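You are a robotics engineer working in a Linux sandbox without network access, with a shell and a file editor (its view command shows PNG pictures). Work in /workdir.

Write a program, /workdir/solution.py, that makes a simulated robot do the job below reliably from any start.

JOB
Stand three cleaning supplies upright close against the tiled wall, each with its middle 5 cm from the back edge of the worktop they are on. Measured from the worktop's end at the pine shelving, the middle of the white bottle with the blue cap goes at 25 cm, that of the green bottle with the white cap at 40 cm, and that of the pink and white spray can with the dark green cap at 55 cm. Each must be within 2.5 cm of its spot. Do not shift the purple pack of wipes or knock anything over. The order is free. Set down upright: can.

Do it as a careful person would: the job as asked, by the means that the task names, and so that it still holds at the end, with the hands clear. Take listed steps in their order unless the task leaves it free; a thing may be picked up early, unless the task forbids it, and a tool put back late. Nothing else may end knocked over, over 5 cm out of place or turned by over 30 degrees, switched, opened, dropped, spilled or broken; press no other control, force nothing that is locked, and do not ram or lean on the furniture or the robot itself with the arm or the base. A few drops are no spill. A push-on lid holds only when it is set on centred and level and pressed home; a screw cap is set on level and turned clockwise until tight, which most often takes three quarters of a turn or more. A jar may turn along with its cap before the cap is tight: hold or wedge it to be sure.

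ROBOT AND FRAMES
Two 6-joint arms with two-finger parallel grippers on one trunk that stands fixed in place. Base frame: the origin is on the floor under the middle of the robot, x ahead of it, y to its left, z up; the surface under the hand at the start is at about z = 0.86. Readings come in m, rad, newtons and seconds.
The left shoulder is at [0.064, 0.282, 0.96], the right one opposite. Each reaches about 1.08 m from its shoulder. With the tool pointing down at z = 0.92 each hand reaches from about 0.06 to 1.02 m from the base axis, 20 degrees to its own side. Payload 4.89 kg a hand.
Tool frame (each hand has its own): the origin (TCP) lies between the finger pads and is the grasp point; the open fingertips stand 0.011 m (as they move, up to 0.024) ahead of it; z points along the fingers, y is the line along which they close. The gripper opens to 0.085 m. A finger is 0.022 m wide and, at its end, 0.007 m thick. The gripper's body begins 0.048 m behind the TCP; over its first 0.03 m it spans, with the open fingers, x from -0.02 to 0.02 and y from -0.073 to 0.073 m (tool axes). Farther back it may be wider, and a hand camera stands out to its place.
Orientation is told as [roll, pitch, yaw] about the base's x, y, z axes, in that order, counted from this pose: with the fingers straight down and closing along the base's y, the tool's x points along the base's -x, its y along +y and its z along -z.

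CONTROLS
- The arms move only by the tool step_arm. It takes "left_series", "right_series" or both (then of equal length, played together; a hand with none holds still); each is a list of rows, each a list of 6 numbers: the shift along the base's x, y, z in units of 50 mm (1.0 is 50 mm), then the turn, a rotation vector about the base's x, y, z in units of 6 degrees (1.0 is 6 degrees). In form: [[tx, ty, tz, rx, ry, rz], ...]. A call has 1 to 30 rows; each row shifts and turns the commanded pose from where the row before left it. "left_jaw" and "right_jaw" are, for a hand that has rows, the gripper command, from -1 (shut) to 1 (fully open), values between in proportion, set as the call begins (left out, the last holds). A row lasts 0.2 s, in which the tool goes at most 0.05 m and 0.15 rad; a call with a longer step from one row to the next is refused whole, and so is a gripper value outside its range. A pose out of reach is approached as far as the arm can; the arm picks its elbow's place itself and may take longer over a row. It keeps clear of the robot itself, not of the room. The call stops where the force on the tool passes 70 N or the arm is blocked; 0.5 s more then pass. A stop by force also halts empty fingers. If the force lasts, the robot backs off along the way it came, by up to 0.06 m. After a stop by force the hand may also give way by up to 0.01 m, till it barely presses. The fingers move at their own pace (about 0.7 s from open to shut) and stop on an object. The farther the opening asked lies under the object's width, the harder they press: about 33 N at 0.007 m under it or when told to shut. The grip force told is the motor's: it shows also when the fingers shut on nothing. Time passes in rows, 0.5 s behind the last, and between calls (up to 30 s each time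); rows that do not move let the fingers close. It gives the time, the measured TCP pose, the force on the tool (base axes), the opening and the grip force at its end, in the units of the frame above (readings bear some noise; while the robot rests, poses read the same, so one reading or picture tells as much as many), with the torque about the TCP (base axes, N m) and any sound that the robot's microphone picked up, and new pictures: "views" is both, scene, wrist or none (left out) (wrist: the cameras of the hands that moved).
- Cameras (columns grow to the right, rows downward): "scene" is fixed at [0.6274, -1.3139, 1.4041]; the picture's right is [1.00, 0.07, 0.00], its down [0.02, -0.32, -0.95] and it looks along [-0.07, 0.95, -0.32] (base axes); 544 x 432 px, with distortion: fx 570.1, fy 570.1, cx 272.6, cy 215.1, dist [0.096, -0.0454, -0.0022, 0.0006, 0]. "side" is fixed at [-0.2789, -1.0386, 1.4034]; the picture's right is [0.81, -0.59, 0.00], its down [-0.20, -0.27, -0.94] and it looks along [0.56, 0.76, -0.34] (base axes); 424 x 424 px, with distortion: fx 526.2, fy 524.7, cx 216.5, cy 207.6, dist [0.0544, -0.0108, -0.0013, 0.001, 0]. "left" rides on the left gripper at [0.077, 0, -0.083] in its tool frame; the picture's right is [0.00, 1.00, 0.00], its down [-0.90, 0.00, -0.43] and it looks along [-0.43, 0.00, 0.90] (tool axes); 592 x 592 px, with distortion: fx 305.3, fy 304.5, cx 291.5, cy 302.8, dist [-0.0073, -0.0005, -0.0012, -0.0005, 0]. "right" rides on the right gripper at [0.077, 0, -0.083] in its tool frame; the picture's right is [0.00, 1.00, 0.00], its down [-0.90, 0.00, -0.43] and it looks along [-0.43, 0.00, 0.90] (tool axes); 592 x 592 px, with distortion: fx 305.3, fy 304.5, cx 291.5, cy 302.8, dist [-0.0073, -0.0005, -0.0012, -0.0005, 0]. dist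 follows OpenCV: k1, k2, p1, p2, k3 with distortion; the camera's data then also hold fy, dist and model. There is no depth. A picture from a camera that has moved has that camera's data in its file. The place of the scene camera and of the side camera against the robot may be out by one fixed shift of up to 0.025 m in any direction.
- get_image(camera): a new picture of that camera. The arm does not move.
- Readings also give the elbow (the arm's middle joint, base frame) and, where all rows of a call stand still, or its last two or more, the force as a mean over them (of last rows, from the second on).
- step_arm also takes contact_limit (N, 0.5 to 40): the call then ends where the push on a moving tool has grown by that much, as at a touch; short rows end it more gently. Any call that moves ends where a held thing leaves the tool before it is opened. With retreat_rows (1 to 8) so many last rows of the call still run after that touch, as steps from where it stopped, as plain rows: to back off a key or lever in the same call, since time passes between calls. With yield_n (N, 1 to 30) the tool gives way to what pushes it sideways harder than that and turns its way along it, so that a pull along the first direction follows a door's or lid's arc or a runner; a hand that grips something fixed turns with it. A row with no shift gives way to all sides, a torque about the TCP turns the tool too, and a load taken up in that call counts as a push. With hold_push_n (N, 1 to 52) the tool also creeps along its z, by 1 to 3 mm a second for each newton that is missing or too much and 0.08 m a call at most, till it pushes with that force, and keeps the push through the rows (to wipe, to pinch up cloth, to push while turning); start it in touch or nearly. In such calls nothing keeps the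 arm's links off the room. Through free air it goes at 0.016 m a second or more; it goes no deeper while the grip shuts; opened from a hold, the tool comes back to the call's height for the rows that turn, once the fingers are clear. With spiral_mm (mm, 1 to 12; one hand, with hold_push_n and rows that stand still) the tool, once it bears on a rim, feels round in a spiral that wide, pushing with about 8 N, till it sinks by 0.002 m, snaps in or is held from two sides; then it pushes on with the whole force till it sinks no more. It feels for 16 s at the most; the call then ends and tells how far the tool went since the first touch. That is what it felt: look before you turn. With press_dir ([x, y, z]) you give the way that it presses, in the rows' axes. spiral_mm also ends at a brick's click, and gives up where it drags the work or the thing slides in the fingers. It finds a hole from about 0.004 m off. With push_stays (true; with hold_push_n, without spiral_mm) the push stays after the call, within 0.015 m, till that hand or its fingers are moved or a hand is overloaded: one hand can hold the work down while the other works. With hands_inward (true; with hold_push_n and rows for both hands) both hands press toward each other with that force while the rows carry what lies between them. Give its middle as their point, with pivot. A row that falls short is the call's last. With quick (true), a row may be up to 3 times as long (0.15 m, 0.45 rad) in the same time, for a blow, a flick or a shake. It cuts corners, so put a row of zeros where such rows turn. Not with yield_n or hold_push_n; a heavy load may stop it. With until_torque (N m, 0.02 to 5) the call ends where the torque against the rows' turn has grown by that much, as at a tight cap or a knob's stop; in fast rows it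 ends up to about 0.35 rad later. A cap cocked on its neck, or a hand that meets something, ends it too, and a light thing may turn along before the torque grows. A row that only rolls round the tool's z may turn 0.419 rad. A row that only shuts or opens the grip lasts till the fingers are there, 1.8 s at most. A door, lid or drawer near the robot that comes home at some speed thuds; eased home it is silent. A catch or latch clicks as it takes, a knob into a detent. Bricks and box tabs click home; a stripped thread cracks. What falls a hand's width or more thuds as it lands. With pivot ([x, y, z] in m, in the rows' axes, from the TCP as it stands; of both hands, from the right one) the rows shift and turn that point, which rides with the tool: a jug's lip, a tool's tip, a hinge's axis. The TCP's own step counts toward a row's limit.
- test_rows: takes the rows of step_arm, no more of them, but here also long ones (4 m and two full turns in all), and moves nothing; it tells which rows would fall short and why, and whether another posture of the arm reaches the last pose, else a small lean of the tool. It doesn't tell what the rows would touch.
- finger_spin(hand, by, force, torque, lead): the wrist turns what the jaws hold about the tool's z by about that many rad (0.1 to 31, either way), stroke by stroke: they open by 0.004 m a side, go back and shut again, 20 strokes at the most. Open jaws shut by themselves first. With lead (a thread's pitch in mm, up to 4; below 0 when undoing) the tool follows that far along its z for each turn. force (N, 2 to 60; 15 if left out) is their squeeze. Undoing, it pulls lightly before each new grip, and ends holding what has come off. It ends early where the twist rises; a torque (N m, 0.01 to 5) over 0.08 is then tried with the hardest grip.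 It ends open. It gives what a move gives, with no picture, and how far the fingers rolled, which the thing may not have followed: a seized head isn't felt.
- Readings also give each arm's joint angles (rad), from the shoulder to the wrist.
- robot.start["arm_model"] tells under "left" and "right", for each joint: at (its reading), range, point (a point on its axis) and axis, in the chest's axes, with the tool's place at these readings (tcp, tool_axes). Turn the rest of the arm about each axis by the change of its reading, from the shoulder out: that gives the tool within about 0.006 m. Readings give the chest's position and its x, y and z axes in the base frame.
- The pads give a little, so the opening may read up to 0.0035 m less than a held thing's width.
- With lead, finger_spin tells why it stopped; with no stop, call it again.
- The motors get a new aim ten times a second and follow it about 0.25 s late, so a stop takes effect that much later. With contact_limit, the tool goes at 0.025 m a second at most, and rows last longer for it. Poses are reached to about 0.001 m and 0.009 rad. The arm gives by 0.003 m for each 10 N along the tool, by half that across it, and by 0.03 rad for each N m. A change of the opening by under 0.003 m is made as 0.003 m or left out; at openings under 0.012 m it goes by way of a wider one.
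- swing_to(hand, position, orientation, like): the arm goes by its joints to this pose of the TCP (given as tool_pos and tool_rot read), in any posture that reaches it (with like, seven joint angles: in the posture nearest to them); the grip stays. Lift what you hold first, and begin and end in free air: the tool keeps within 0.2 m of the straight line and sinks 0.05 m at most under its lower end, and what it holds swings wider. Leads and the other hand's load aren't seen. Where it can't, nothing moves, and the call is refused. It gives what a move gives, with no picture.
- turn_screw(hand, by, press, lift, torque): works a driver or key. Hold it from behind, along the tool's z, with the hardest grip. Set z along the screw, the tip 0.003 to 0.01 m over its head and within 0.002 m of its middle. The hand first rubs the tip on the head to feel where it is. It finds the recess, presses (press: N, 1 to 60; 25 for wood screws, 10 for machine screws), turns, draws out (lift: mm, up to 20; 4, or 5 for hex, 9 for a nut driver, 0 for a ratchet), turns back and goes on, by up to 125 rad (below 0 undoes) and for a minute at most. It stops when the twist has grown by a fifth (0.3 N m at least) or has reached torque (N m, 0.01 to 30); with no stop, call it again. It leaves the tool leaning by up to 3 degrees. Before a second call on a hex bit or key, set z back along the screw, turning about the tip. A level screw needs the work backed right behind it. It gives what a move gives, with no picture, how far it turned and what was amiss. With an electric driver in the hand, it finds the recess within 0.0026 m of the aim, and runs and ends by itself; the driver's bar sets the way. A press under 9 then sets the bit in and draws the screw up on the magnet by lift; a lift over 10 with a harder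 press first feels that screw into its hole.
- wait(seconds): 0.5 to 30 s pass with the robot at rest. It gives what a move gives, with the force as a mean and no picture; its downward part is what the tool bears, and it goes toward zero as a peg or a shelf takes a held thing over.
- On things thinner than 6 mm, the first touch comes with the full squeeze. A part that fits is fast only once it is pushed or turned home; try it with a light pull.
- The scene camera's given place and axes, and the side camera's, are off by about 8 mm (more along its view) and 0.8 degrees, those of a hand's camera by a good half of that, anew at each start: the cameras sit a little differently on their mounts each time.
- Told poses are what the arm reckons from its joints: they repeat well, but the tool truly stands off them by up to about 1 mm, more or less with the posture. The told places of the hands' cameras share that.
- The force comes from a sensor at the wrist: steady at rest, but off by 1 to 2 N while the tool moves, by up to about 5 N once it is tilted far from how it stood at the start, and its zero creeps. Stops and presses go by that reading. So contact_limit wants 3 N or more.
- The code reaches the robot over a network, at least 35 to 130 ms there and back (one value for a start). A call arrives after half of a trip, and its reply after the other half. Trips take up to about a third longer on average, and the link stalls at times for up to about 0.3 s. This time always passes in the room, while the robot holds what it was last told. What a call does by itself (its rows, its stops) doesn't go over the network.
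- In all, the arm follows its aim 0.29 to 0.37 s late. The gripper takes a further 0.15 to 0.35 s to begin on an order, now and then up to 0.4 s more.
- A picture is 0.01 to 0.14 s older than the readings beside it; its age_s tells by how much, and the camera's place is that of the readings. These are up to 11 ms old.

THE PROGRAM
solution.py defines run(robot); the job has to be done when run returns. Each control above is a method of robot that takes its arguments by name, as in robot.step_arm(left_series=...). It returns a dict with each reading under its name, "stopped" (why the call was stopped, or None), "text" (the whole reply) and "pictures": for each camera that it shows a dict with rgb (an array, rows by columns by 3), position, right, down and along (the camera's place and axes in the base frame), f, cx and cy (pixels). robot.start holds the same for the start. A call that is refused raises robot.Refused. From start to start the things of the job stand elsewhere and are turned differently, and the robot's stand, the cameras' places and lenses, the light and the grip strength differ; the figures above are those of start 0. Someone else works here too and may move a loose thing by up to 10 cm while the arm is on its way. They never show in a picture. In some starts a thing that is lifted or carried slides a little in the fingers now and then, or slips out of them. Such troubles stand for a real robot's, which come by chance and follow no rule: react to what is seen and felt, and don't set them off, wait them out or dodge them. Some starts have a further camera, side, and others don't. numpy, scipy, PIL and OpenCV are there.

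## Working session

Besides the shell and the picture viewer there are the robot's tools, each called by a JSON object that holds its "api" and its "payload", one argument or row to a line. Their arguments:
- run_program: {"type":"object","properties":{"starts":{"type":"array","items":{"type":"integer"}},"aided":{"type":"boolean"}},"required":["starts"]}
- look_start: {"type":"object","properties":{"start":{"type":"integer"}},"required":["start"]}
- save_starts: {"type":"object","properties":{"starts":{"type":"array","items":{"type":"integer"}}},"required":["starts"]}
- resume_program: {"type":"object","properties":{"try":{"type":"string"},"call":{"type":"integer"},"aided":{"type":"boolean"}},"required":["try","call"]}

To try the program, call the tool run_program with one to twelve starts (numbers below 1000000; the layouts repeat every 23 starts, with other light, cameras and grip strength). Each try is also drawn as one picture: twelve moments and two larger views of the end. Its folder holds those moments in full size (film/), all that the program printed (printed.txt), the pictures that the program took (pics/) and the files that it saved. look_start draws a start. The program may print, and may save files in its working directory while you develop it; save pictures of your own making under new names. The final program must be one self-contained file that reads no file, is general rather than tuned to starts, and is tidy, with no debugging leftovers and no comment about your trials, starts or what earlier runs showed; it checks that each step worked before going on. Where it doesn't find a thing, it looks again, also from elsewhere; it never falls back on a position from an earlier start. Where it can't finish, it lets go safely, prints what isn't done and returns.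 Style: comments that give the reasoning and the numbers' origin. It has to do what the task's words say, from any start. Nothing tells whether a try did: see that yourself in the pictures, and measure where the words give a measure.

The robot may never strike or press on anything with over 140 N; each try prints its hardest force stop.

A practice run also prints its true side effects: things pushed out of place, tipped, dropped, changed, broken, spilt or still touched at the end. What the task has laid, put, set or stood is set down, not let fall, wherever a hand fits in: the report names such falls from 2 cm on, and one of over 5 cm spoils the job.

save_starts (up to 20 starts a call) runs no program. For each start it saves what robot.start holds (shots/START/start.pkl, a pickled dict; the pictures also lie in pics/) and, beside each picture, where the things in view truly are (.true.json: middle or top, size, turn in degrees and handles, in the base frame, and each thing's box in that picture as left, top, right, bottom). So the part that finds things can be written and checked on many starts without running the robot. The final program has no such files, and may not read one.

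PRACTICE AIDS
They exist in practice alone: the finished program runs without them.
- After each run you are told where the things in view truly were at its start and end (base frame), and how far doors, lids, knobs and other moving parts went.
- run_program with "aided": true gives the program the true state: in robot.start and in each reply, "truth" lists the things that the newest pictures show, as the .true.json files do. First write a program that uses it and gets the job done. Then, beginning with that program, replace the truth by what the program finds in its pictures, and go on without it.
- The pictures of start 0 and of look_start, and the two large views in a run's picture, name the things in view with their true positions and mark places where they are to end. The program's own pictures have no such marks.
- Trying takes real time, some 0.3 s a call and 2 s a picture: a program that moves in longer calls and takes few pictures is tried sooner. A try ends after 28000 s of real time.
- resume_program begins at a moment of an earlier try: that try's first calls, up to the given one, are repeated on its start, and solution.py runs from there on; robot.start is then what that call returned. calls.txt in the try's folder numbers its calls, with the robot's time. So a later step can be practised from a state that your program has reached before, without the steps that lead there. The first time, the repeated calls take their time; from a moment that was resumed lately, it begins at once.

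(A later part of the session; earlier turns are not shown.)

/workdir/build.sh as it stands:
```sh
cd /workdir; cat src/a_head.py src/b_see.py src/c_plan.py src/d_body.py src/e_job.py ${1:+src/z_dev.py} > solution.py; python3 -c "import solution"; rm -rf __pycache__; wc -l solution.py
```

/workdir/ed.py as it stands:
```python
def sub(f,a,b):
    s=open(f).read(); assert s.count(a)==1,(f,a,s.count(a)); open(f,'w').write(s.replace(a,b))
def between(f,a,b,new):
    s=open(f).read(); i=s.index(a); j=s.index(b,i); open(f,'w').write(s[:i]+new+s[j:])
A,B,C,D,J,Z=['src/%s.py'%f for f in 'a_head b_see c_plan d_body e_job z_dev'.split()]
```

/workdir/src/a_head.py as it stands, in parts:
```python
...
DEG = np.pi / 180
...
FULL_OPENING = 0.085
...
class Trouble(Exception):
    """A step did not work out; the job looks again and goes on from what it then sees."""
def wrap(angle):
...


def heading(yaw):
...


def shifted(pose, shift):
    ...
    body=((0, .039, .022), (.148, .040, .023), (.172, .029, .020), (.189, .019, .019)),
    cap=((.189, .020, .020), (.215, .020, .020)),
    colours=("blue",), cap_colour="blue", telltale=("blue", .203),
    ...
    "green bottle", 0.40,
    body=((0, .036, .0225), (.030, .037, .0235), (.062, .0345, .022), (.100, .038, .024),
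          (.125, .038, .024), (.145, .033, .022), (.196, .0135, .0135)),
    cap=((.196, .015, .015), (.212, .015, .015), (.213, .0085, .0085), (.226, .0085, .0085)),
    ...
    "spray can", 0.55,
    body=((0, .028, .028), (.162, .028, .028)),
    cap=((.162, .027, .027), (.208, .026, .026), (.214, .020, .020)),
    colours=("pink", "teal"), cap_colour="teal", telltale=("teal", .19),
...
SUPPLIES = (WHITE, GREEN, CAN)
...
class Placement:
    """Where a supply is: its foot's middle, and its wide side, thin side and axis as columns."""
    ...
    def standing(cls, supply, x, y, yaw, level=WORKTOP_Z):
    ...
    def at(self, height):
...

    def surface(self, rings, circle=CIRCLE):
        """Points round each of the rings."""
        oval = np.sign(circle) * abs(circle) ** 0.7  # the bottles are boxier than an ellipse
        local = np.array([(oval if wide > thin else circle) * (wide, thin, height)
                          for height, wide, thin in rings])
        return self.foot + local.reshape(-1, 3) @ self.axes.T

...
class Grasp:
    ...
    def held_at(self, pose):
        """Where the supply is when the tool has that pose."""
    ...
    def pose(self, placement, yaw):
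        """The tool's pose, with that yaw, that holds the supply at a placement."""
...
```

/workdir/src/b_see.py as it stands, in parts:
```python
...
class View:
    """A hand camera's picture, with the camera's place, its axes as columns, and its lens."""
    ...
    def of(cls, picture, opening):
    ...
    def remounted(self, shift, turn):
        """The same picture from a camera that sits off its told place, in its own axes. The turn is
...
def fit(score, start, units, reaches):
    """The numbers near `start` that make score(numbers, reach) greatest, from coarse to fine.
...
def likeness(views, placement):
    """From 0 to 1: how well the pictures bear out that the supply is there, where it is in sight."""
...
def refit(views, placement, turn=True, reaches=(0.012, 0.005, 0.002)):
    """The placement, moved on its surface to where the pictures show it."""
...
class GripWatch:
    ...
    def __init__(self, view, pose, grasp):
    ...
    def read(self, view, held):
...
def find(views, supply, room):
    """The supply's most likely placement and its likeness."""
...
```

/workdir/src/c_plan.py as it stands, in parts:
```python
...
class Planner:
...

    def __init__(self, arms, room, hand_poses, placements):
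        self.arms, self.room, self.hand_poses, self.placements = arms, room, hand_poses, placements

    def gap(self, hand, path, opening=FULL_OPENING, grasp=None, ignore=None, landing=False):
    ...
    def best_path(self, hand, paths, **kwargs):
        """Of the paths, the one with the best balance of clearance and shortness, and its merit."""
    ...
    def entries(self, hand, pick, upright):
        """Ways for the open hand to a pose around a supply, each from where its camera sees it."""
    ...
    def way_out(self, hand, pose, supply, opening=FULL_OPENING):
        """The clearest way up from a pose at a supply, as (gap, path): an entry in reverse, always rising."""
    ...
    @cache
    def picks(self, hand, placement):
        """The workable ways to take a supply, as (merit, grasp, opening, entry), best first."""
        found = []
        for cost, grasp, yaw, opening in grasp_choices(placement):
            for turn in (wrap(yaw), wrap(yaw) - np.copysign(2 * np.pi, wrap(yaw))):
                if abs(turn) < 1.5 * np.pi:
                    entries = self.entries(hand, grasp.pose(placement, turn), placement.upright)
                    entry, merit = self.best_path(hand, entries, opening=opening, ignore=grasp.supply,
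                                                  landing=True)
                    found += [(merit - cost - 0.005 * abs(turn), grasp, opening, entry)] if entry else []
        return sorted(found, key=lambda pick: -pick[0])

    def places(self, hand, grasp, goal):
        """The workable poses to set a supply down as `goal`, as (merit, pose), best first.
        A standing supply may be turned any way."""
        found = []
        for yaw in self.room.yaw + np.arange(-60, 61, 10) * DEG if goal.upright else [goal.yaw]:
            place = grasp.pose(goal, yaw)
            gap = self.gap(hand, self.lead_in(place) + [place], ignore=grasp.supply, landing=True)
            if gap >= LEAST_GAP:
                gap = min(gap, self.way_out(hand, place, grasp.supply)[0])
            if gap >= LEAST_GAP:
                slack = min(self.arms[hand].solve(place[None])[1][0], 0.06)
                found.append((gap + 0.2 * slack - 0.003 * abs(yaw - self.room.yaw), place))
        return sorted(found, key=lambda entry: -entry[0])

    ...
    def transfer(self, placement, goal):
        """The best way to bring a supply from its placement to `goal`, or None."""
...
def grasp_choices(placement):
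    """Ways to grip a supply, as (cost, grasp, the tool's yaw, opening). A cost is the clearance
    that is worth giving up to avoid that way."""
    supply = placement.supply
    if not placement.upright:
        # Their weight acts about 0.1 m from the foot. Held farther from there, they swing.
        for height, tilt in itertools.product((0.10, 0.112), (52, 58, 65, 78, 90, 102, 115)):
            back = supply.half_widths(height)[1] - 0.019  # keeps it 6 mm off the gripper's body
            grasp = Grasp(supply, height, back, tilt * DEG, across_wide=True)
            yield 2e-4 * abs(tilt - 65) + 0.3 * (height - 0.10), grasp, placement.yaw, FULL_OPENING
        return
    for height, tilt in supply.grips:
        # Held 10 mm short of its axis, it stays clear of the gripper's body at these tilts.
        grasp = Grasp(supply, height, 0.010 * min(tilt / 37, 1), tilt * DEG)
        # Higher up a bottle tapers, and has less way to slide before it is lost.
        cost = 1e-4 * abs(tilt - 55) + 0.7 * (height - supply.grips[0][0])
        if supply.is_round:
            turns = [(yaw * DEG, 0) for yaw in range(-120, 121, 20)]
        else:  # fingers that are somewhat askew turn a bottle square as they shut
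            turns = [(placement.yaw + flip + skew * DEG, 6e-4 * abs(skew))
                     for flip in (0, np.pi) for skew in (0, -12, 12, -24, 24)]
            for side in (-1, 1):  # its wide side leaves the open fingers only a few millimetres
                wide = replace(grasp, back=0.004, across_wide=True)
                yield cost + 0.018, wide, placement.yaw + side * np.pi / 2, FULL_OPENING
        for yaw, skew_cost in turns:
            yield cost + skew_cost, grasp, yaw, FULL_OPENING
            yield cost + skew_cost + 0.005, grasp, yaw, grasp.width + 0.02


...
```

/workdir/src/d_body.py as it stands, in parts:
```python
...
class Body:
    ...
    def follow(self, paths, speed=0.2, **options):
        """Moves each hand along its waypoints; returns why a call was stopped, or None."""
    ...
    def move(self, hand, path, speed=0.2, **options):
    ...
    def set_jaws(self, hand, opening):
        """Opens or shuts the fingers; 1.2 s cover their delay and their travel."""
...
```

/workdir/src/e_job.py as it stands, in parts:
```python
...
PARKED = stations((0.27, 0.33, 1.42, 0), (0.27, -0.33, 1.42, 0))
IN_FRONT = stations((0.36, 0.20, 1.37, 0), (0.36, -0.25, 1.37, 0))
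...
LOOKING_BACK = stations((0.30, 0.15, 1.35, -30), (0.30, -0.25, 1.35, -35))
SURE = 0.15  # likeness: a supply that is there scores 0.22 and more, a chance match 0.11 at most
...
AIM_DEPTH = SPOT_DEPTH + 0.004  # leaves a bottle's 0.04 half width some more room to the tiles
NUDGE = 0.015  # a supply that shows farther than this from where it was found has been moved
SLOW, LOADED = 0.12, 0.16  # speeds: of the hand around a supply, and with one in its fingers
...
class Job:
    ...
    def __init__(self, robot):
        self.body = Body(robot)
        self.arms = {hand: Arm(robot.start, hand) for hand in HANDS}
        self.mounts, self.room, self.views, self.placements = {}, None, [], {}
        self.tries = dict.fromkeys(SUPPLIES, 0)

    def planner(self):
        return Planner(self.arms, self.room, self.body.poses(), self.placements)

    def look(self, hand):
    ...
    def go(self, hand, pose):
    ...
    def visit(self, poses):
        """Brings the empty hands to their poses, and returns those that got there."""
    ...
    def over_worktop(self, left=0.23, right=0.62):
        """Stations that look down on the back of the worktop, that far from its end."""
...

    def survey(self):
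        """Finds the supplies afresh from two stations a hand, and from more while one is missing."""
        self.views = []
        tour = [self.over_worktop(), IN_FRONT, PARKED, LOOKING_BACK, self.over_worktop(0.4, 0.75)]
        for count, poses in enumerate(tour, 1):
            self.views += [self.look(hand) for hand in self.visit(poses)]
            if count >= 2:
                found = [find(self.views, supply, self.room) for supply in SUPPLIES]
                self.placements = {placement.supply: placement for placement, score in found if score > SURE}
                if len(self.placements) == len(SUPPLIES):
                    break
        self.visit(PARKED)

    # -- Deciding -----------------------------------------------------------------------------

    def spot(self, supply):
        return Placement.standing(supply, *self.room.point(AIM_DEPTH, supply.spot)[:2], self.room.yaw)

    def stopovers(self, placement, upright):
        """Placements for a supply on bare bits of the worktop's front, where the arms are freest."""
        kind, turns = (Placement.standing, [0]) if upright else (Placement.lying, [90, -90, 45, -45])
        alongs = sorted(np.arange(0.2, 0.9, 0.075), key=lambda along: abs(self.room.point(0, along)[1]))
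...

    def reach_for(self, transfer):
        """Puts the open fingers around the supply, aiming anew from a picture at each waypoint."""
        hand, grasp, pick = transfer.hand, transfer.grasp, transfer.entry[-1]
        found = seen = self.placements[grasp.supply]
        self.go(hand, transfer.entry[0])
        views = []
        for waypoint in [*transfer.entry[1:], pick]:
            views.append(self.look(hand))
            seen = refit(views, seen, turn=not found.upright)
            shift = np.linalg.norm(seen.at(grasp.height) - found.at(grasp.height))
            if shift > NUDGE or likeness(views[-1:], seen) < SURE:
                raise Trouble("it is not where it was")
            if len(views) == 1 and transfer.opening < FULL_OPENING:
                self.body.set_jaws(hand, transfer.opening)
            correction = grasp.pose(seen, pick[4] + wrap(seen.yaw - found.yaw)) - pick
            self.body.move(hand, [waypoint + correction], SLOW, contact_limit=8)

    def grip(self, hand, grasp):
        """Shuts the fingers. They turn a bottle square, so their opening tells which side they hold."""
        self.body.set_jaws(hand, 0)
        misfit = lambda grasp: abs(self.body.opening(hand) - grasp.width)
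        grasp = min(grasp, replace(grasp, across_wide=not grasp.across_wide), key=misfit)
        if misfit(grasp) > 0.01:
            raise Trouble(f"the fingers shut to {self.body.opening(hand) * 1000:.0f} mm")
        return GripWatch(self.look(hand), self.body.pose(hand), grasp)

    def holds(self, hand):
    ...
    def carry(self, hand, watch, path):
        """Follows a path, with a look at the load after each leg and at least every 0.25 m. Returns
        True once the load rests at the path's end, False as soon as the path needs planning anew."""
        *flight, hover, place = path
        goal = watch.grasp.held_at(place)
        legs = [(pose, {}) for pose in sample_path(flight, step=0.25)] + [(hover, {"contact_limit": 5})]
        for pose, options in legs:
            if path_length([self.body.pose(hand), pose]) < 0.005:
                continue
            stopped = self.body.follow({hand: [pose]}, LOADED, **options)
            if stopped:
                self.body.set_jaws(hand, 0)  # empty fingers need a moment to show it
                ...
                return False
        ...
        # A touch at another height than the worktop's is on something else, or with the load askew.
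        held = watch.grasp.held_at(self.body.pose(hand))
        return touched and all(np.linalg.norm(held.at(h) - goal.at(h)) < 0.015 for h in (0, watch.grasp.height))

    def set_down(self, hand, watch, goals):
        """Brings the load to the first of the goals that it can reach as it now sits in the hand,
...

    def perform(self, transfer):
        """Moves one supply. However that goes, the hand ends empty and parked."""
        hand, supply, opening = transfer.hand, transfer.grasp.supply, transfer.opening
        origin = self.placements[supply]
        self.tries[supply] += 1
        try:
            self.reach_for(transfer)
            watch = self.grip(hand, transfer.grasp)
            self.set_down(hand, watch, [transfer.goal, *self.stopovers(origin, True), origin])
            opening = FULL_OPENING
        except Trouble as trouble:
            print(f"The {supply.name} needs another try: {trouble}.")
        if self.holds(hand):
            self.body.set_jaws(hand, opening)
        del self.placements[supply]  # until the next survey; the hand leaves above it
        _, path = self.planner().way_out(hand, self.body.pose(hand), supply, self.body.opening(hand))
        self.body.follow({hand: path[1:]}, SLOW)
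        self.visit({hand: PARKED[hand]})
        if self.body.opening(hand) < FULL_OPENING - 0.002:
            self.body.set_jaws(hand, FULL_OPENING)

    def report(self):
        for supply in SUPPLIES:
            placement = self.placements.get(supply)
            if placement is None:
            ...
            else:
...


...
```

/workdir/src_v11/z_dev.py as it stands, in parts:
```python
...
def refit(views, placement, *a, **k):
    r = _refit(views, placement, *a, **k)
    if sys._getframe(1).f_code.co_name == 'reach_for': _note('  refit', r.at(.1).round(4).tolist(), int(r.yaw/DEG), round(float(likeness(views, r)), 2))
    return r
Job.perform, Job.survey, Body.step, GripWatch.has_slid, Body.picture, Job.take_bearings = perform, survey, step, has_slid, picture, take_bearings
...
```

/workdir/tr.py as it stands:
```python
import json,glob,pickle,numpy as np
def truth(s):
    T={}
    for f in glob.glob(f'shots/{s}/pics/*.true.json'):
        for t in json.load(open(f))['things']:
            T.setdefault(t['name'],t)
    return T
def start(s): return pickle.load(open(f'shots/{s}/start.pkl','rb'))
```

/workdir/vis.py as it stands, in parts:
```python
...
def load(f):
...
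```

```bash
cd /workdir && python3 - <<'E'
import os,sys; os.chdir('/workdir'); sys.path.insert(0,'.')
from ed import *
sub(A,"""body=((0, .036, .0225), (.030, .037, .0235), (.062, .0345, .022), (.100, .038, .024),
          (.125, .038, .024), (.145, .033, .022), (.196, .0135, .0135)),""","""body=((0, .0345, .0215), (.030, .0355, .0225), (.062, .033, .021), (.100, .0365, .023),
          (.125, .0365, .023), (.145, .0315, .021), (.196, .013, .013)),""")
sub(A,"cap=((.189, .020, .020), (.215, .020, .020))","cap=((.189, .019, .019), (.215, .019, .019))")
sub(A,"""body=((0, .028, .028), (.162, .028, .028)),
    cap=((.162, .027, .027), (.208, .026, .026), (.214, .020, .020)),""","""body=((0, .028, .028), (.164, .028, .028)),
    cap=((.164, .0275, .0275), (.210, .0265, .0265), (.216, .020, .020)),""")
E
cat > tmoved.py <<'E'
import sys,pickle,time
exec(''.join(open('src/%s.py'%f).read() for f in 'a_head b_see'.split())); np.set_printoptions(linewidth=200,suppress=True,precision=2)
V=lambda s:View.of(s[0],s[1]).remounted(*s[2]); E={}; rng=np.random.default_rng(0)
for name,k,tp,far,close in pickle.load(open('/tmp/fit.pkl','rb')):
    u=SUPPLIES[k]
    for s in close:
        v=V(s); key=(u.name[:5],'over' if s[3][2]>1.1 else 'mid' if s[3][2]>1.04 else 'at')
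        for d in (0,.02,.03,.05,.08):
            a=rng.uniform(0,2*np.pi); p=Placement.standing(u,*(np.array(tp[:2])+d*heading(a)[:2]+rng.normal(0,.001,2)),tp[2])
            q=refit([v],p,turn=False); sh=np.linalg.norm(q.foot-p.foot)
            E.setdefault(key,{}).setdefault(d>0,[]).append((likeness([v],q),sh))
for key in sorted(E):
    t,f=np.array(E[key][False]),np.array(E[key][True])
    print(key,len(t),'true like',np.sort(t[:,0])[:4],'shift',np.sort(t[:,1]*1e3)[-3:],'| moved, not by shift:',(f[:,1]<.012).sum(),'of',len(f),np.sort(f[f[:,1]<.012,0])[-5:])
E
python3 tmoved.py
```

```text
('green', 'at') 18 true like [0.24 0.36 0.39 0.43] shift [2.98 3.21 3.69] | moved, not by shift: 6 of 72 [0.   0.02 0.1  0.19 0.24]
('green', 'mid') 7 true like [0.19 0.31 0.37 0.37] shift [3.78 4.08 4.53] | moved, not by shift: 4 of 28 [0.01 0.02 0.2  0.22]
('green', 'over') 18 true like [0.48 0.65 0.66 0.66] shift [3.48 3.91 3.99] | moved, not by shift: 5 of 72 [-0.01  0.    0.    0.    0.02]
('spray', 'at') 20 true like [0.23 0.24 0.25 0.27] shift [4.35 5.05 5.38] | moved, not by shift: 11 of 80 [0.03 0.09 0.16 0.16 0.18]
('spray', 'mid') 9 true like [0.59 0.59 0.59 0.6 ] shift [2.28 2.88 2.95] | moved, not by shift: 3 of 36 [0.   0.   0.32]
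('spray', 'over') 20 true like [0.61 0.62 0.62 0.65] shift [2.31 2.36 2.79] | moved, not by shift: 8 of 80 [0.   0.   0.   0.23 0.25]
('white', 'at') 19 true like [0.16 0.17 0.24 0.24] shift [ 3.69 12.81 14.05] | moved, not by shift: 12 of 76 [0.1  0.14 0.14 0.17 0.18]
('white', 'mid') 8 true like [0.5  0.53 0.54 0.55] shift [2.17 2.78 5.48] | moved, not by shift: 3 of 32 [0.19 0.24 0.29]
('white', 'over') 19 true like [0.53 0.56 0.58 0.63] shift [3.99 4.4  4.58] | moved, not by shift: 5 of 76 [0. 0. 0. 0. 0.]
```

```bash
cd /workdir && python3 - <<'E'
import os,sys; os.chdir('/workdir'); sys.path.insert(0,'.')
from ed import *
between(J,"    def reach_for(self","    def grip(self",'''    def reach_for(self, transfer):
        """Puts the open fingers around the supply, aiming anew from a picture before each leg."""
        hand, supply, height = transfer.hand, transfer.grasp.supply, transfer.grasp.height
        found, views = self.placements[supply], list(self.views)
        self.go(hand, transfer.entry[0])
        if transfer.opening < FULL_OPENING:
            self.body.set_jaws(hand, transfer.opening)
        for waypoint in transfer.entry[1:]:
            views.append(self.look(hand))
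            now = refit(views[-1:], found, turn=False)
            if found.distance(now) > NUDGE or likeness(views[-1:], now) < SURE / 2:
                raise Trouble("it is not where it was")
            seen = self.placements[supply] = refit(views, self.placements[supply], reaches=(0.005, 0.002))
            if abs(wrap(seen.yaw - found.yaw)) > 8 * DEG:
                raise Trouble("it is turned otherwise than it seemed from afar")
            aim = shifted(waypoint, seen.at(height) - found.at(height))
            self.body.move(hand, [aim], SLOW, contact_limit=5)

''')
sub(A,"""    def surface(self, rings""","""    def distance(self, other):
        \"\"\"How far the foot or the top is from the other placement's, whichever is farther.\"\"\"
        return max(np.linalg.norm(self.at(h) - other.at(h)) for h in (0, self.supply.height))

    def surface(self, rings""")
sub(J,"""        held = watch.grasp.held_at(self.body.pose(hand))
        return touched and all(np.linalg.norm(held.at(h) - goal.at(h)) < 0.015 for h in (0, watch.grasp.height))
""","""        return touched and watch.grasp.held_at(self.body.pose(hand)).distance(goal) < 0.015
""")
between(J,"    def survey(self","    # -- Deciding",'''    def survey(self):
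        """Finds the supplies afresh from two stations a hand, and from more while one is missing."""
        self.views, found = [], {}
        tour = [self.over_worktop(), IN_FRONT, PARKED, LOOKING_BACK, self.over_worktop(0.4, 0.75)]
        for count, poses in enumerate(tour, 1):
            self.views += [self.look(hand) for hand in self.visit(poses)]
            if count >= 2:
                matches = [find(self.views, supply, self.room) for supply in SUPPLIES]
                found = {placement.supply: placement for placement, score in matches if score > SURE}
                if len(found) == len(SUPPLIES):
                    break
        # One that hasn't moved keeps what a closer look has shown of it.
        unmoved = {supply: placement for supply, placement in self.placements.items()
                   if supply in found and placement.distance(found[supply]) < NUDGE / 2}
        self.placements = found | unmoved
        self.visit(PARKED)

''')
between(J,"    def perform(self","    def report(self",'''    def perform(self, transfer):
        """Moves one supply. However that goes, the hand ends empty and parked."""
        hand, supply, opening = transfer.hand, transfer.grasp.supply, transfer.opening
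        self.tries[supply] += 1
        watch = None
        try:
            self.reach_for(transfer)
            origin = self.placements.pop(supply)  # from here on, only a new survey tells where it is
            watch = self.grip(hand, transfer.grasp)
            self.set_down(hand, watch, [transfer.goal, *self.stopovers(origin, True), origin])
            opening = FULL_OPENING
        except Trouble as trouble:
            print(f"The {supply.name} needs another try: {trouble}.")
            if watch is None:
                self.missed_picks.append(transfer.entry[-1])
        if self.holds(hand):
            self.body.set_jaws(hand, opening)
        _, path = self.planner().way_out(hand, self.body.pose(hand), supply, self.body.opening(hand))
        self.body.follow({hand: path[1:]}, SLOW)
        self.visit({hand: PARKED[hand]})
        if self.body.opening(hand) < FULL_OPENING - 0.002:
            self.body.set_jaws(hand, FULL_OPENING)

''')
sub(J,"""        self.tries = dict.fromkeys(SUPPLIES, 0)
""","""        self.tries, self.missed_picks = dict.fromkeys(SUPPLIES, 0), []
""")
sub(J,"self.body.poses(), self.placements)","self.body.poses(), self.placements, self.missed_picks)")
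sub(J,"NUDGE = 0.015 ","NUDGE = 0.012 ")
sub(C,"""    def __init__(self, arms, room, hand_poses, placements):
        self.arms, self.room, self.hand_poses, self.placements = arms, room, hand_poses, placements
""","""    def __init__(self, arms, room, hand_poses, placements, missed_picks=()):
        self.arms, self.room, self.hand_poses, self.placements = arms, room, hand_poses, placements
        self.missed_picks = missed_picks
""")
between(C,"    @cache\n    def picks","    def places(",'''    @cache
    def picks(self, hand, placement):
        """The workable ways to take a supply, as (merit, grasp, opening, entry), best first.
        Those like one that has failed lose merit, so that another side is tried in the end."""
        found = []
        for cost, grasp, yaw, opening in grasp_choices(placement):
            for turn in (wrap(yaw), wrap(yaw) - np.copysign(2 * np.pi, wrap(yaw))):
                if abs(turn) < 1.5 * np.pi:
                    pick = grasp.pose(placement, turn)
                    entry, merit = self.best_path(hand, self.entries(hand, pick, placement.upright),
                                                  opening=opening, ignore=grasp.supply, landing=True)
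                    misses = sum(np.linalg.norm(pick[:2] - missed[:2]) < 0.02 and abs(turn - missed[4]) < 45 * DEG
                                 for missed in self.missed_picks)
                    if entry:
                        found.append((merit - cost - 0.005 * abs(turn) - 0.012 * misses, grasp, opening, entry))
        return sorted(found, key=lambda pick: -pick[0])

''')
sub(C,"turns = [(placement.yaw + flip + skew * DEG, 6e-4 * abs(skew))\n                     for flip in (0, np.pi) for skew in (0, -12, 12, -24, 24)]","turns = [(placement.yaw + flip + skew * DEG, 7e-4 * abs(skew))\n                     for flip in (0, np.pi) for skew in (0, -10, 10, -20, 20)]")
sub(C,"yield cost + skew_cost + 0.005, grasp, yaw, grasp.width + 0.02","yield cost + skew_cost + 0.005, grasp, yaw, grasp.width + 0.022")
sub(Z,"round(float(likeness(views, r)), 2))\n    return r","len(views), round(float(likeness(views, r)), 2))\n    return r")
E
(python3 tplan.py 0 1 2 3 4 5 6 7 8 10 11 > /tmp/p1.txt 2>&1 &  python3 tplan.py 12 13 14 15 16 17 18 19 20 21 22 > /tmp/p2.txt 2>&1; wait); cat /tmp/p1.txt /tmp/p2.txt | awk '{for(i=1;i<=NF;i++) if($i=="m") m=$(i+1)} m<0.055 || /FAIL|rror/'; sh build.sh dev
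```

```text
2 white r h140 t55 w0 yaw 180 op85 eU pl 20 n2 lift 0.14 m 0.048 gaps 0.025 0.025 out B 0.025 2s
3 white l h100 t52 w1 yaw -110 op85 eU pl 40 n2 lift 0.39 m 0.031 gaps 0.025 0.025 out U 0.011 1s
6 white r h140 t55 w0 yaw 180 op85 eU pl 20 n2 lift 0.14 m 0.048 gaps 0.025 0.025 out B 0.025 1s
8 white r h140 t55 w0 yaw 9 op85 eU pl 29 n2 lift 0.14 m 0.048 gaps 0.025 0.025 out B 0.021 1s
10 white r h140 t55 w0 yaw 180 op85 eU pl 20 n2 lift 0.14 m 0.048 gaps 0.025 0.025 out B 0.025 2s
11 white r h140 t55 w0 yaw 20 op85 eU pl 20 n4 lift 0.14 m 0.041 gaps 0.024 0.016 out B 0.025 3s
12 white l h145 t47 w1 yaw 90 op85 eU pl 29 n4 lift 0.14 m 0.028 gaps 0.025 0.020 out U 0.017 1s
13 green l h120 t55 w1 yaw 90 op85 eU pl 0 n2 lift 0.14 m 0.034 gaps 0.015 0.025 out U 0.025 2s
13 white l h145 t47 w1 yaw 90 op85 eU pl 29 n4 lift 0.14 m 0.034 gaps 0.025 0.025 out U 0.017 1s
14 green r h120 t55 w1 yaw 90 op85 eU pl 0 n3 lift 0.14 m 0.044 gaps 0.025 0.025 out U 0.025 4s
14 spray r h135 t56 w0 yaw -40 op85 eU pl -29 n3 lift 0.23 m 0.043 gaps 0.025 0.013 out U 0.022 3s
17 green r h120 t55 w1 yaw 90 op85 eU pl 0 n2 lift 0.14 m 0.046 gaps 0.025 0.025 out U 0.025 3s
17 white r h140 t55 w0 yaw 180 op85 eU pl 20 n2 lift 0.14 m 0.053 gaps 0.025 0.025 out U 0.025 2s
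18 white r h140 t55 w0 yaw 0 op67 eU pl 29 n4 lift 0.14 m 0.049 gaps 0.022 0.025 out B 0.021 1s
21 green r h120 t55 w1 yaw -90 op85 eU pl 0 n2 lift 0.14 m 0.045 gaps 0.025 0.025 out U 0.025 1s
22 white l h160 t38 w0 yaw 0 op85 eU pl 0 n3 lift 0.14 m 0.050 gaps 0.016 0.025 out U 0.025 1s
1323 solution.py
```

```bash
cd /workdir && sed -i 's/self.body.move(hand, \[aim\], SLOW, contact_limit=5)/self.body.move(hand, [aim], SLOW, contact_limit=6)/' src/e_job.py && sh build.sh dev
```

```text
1323 solution.py
```

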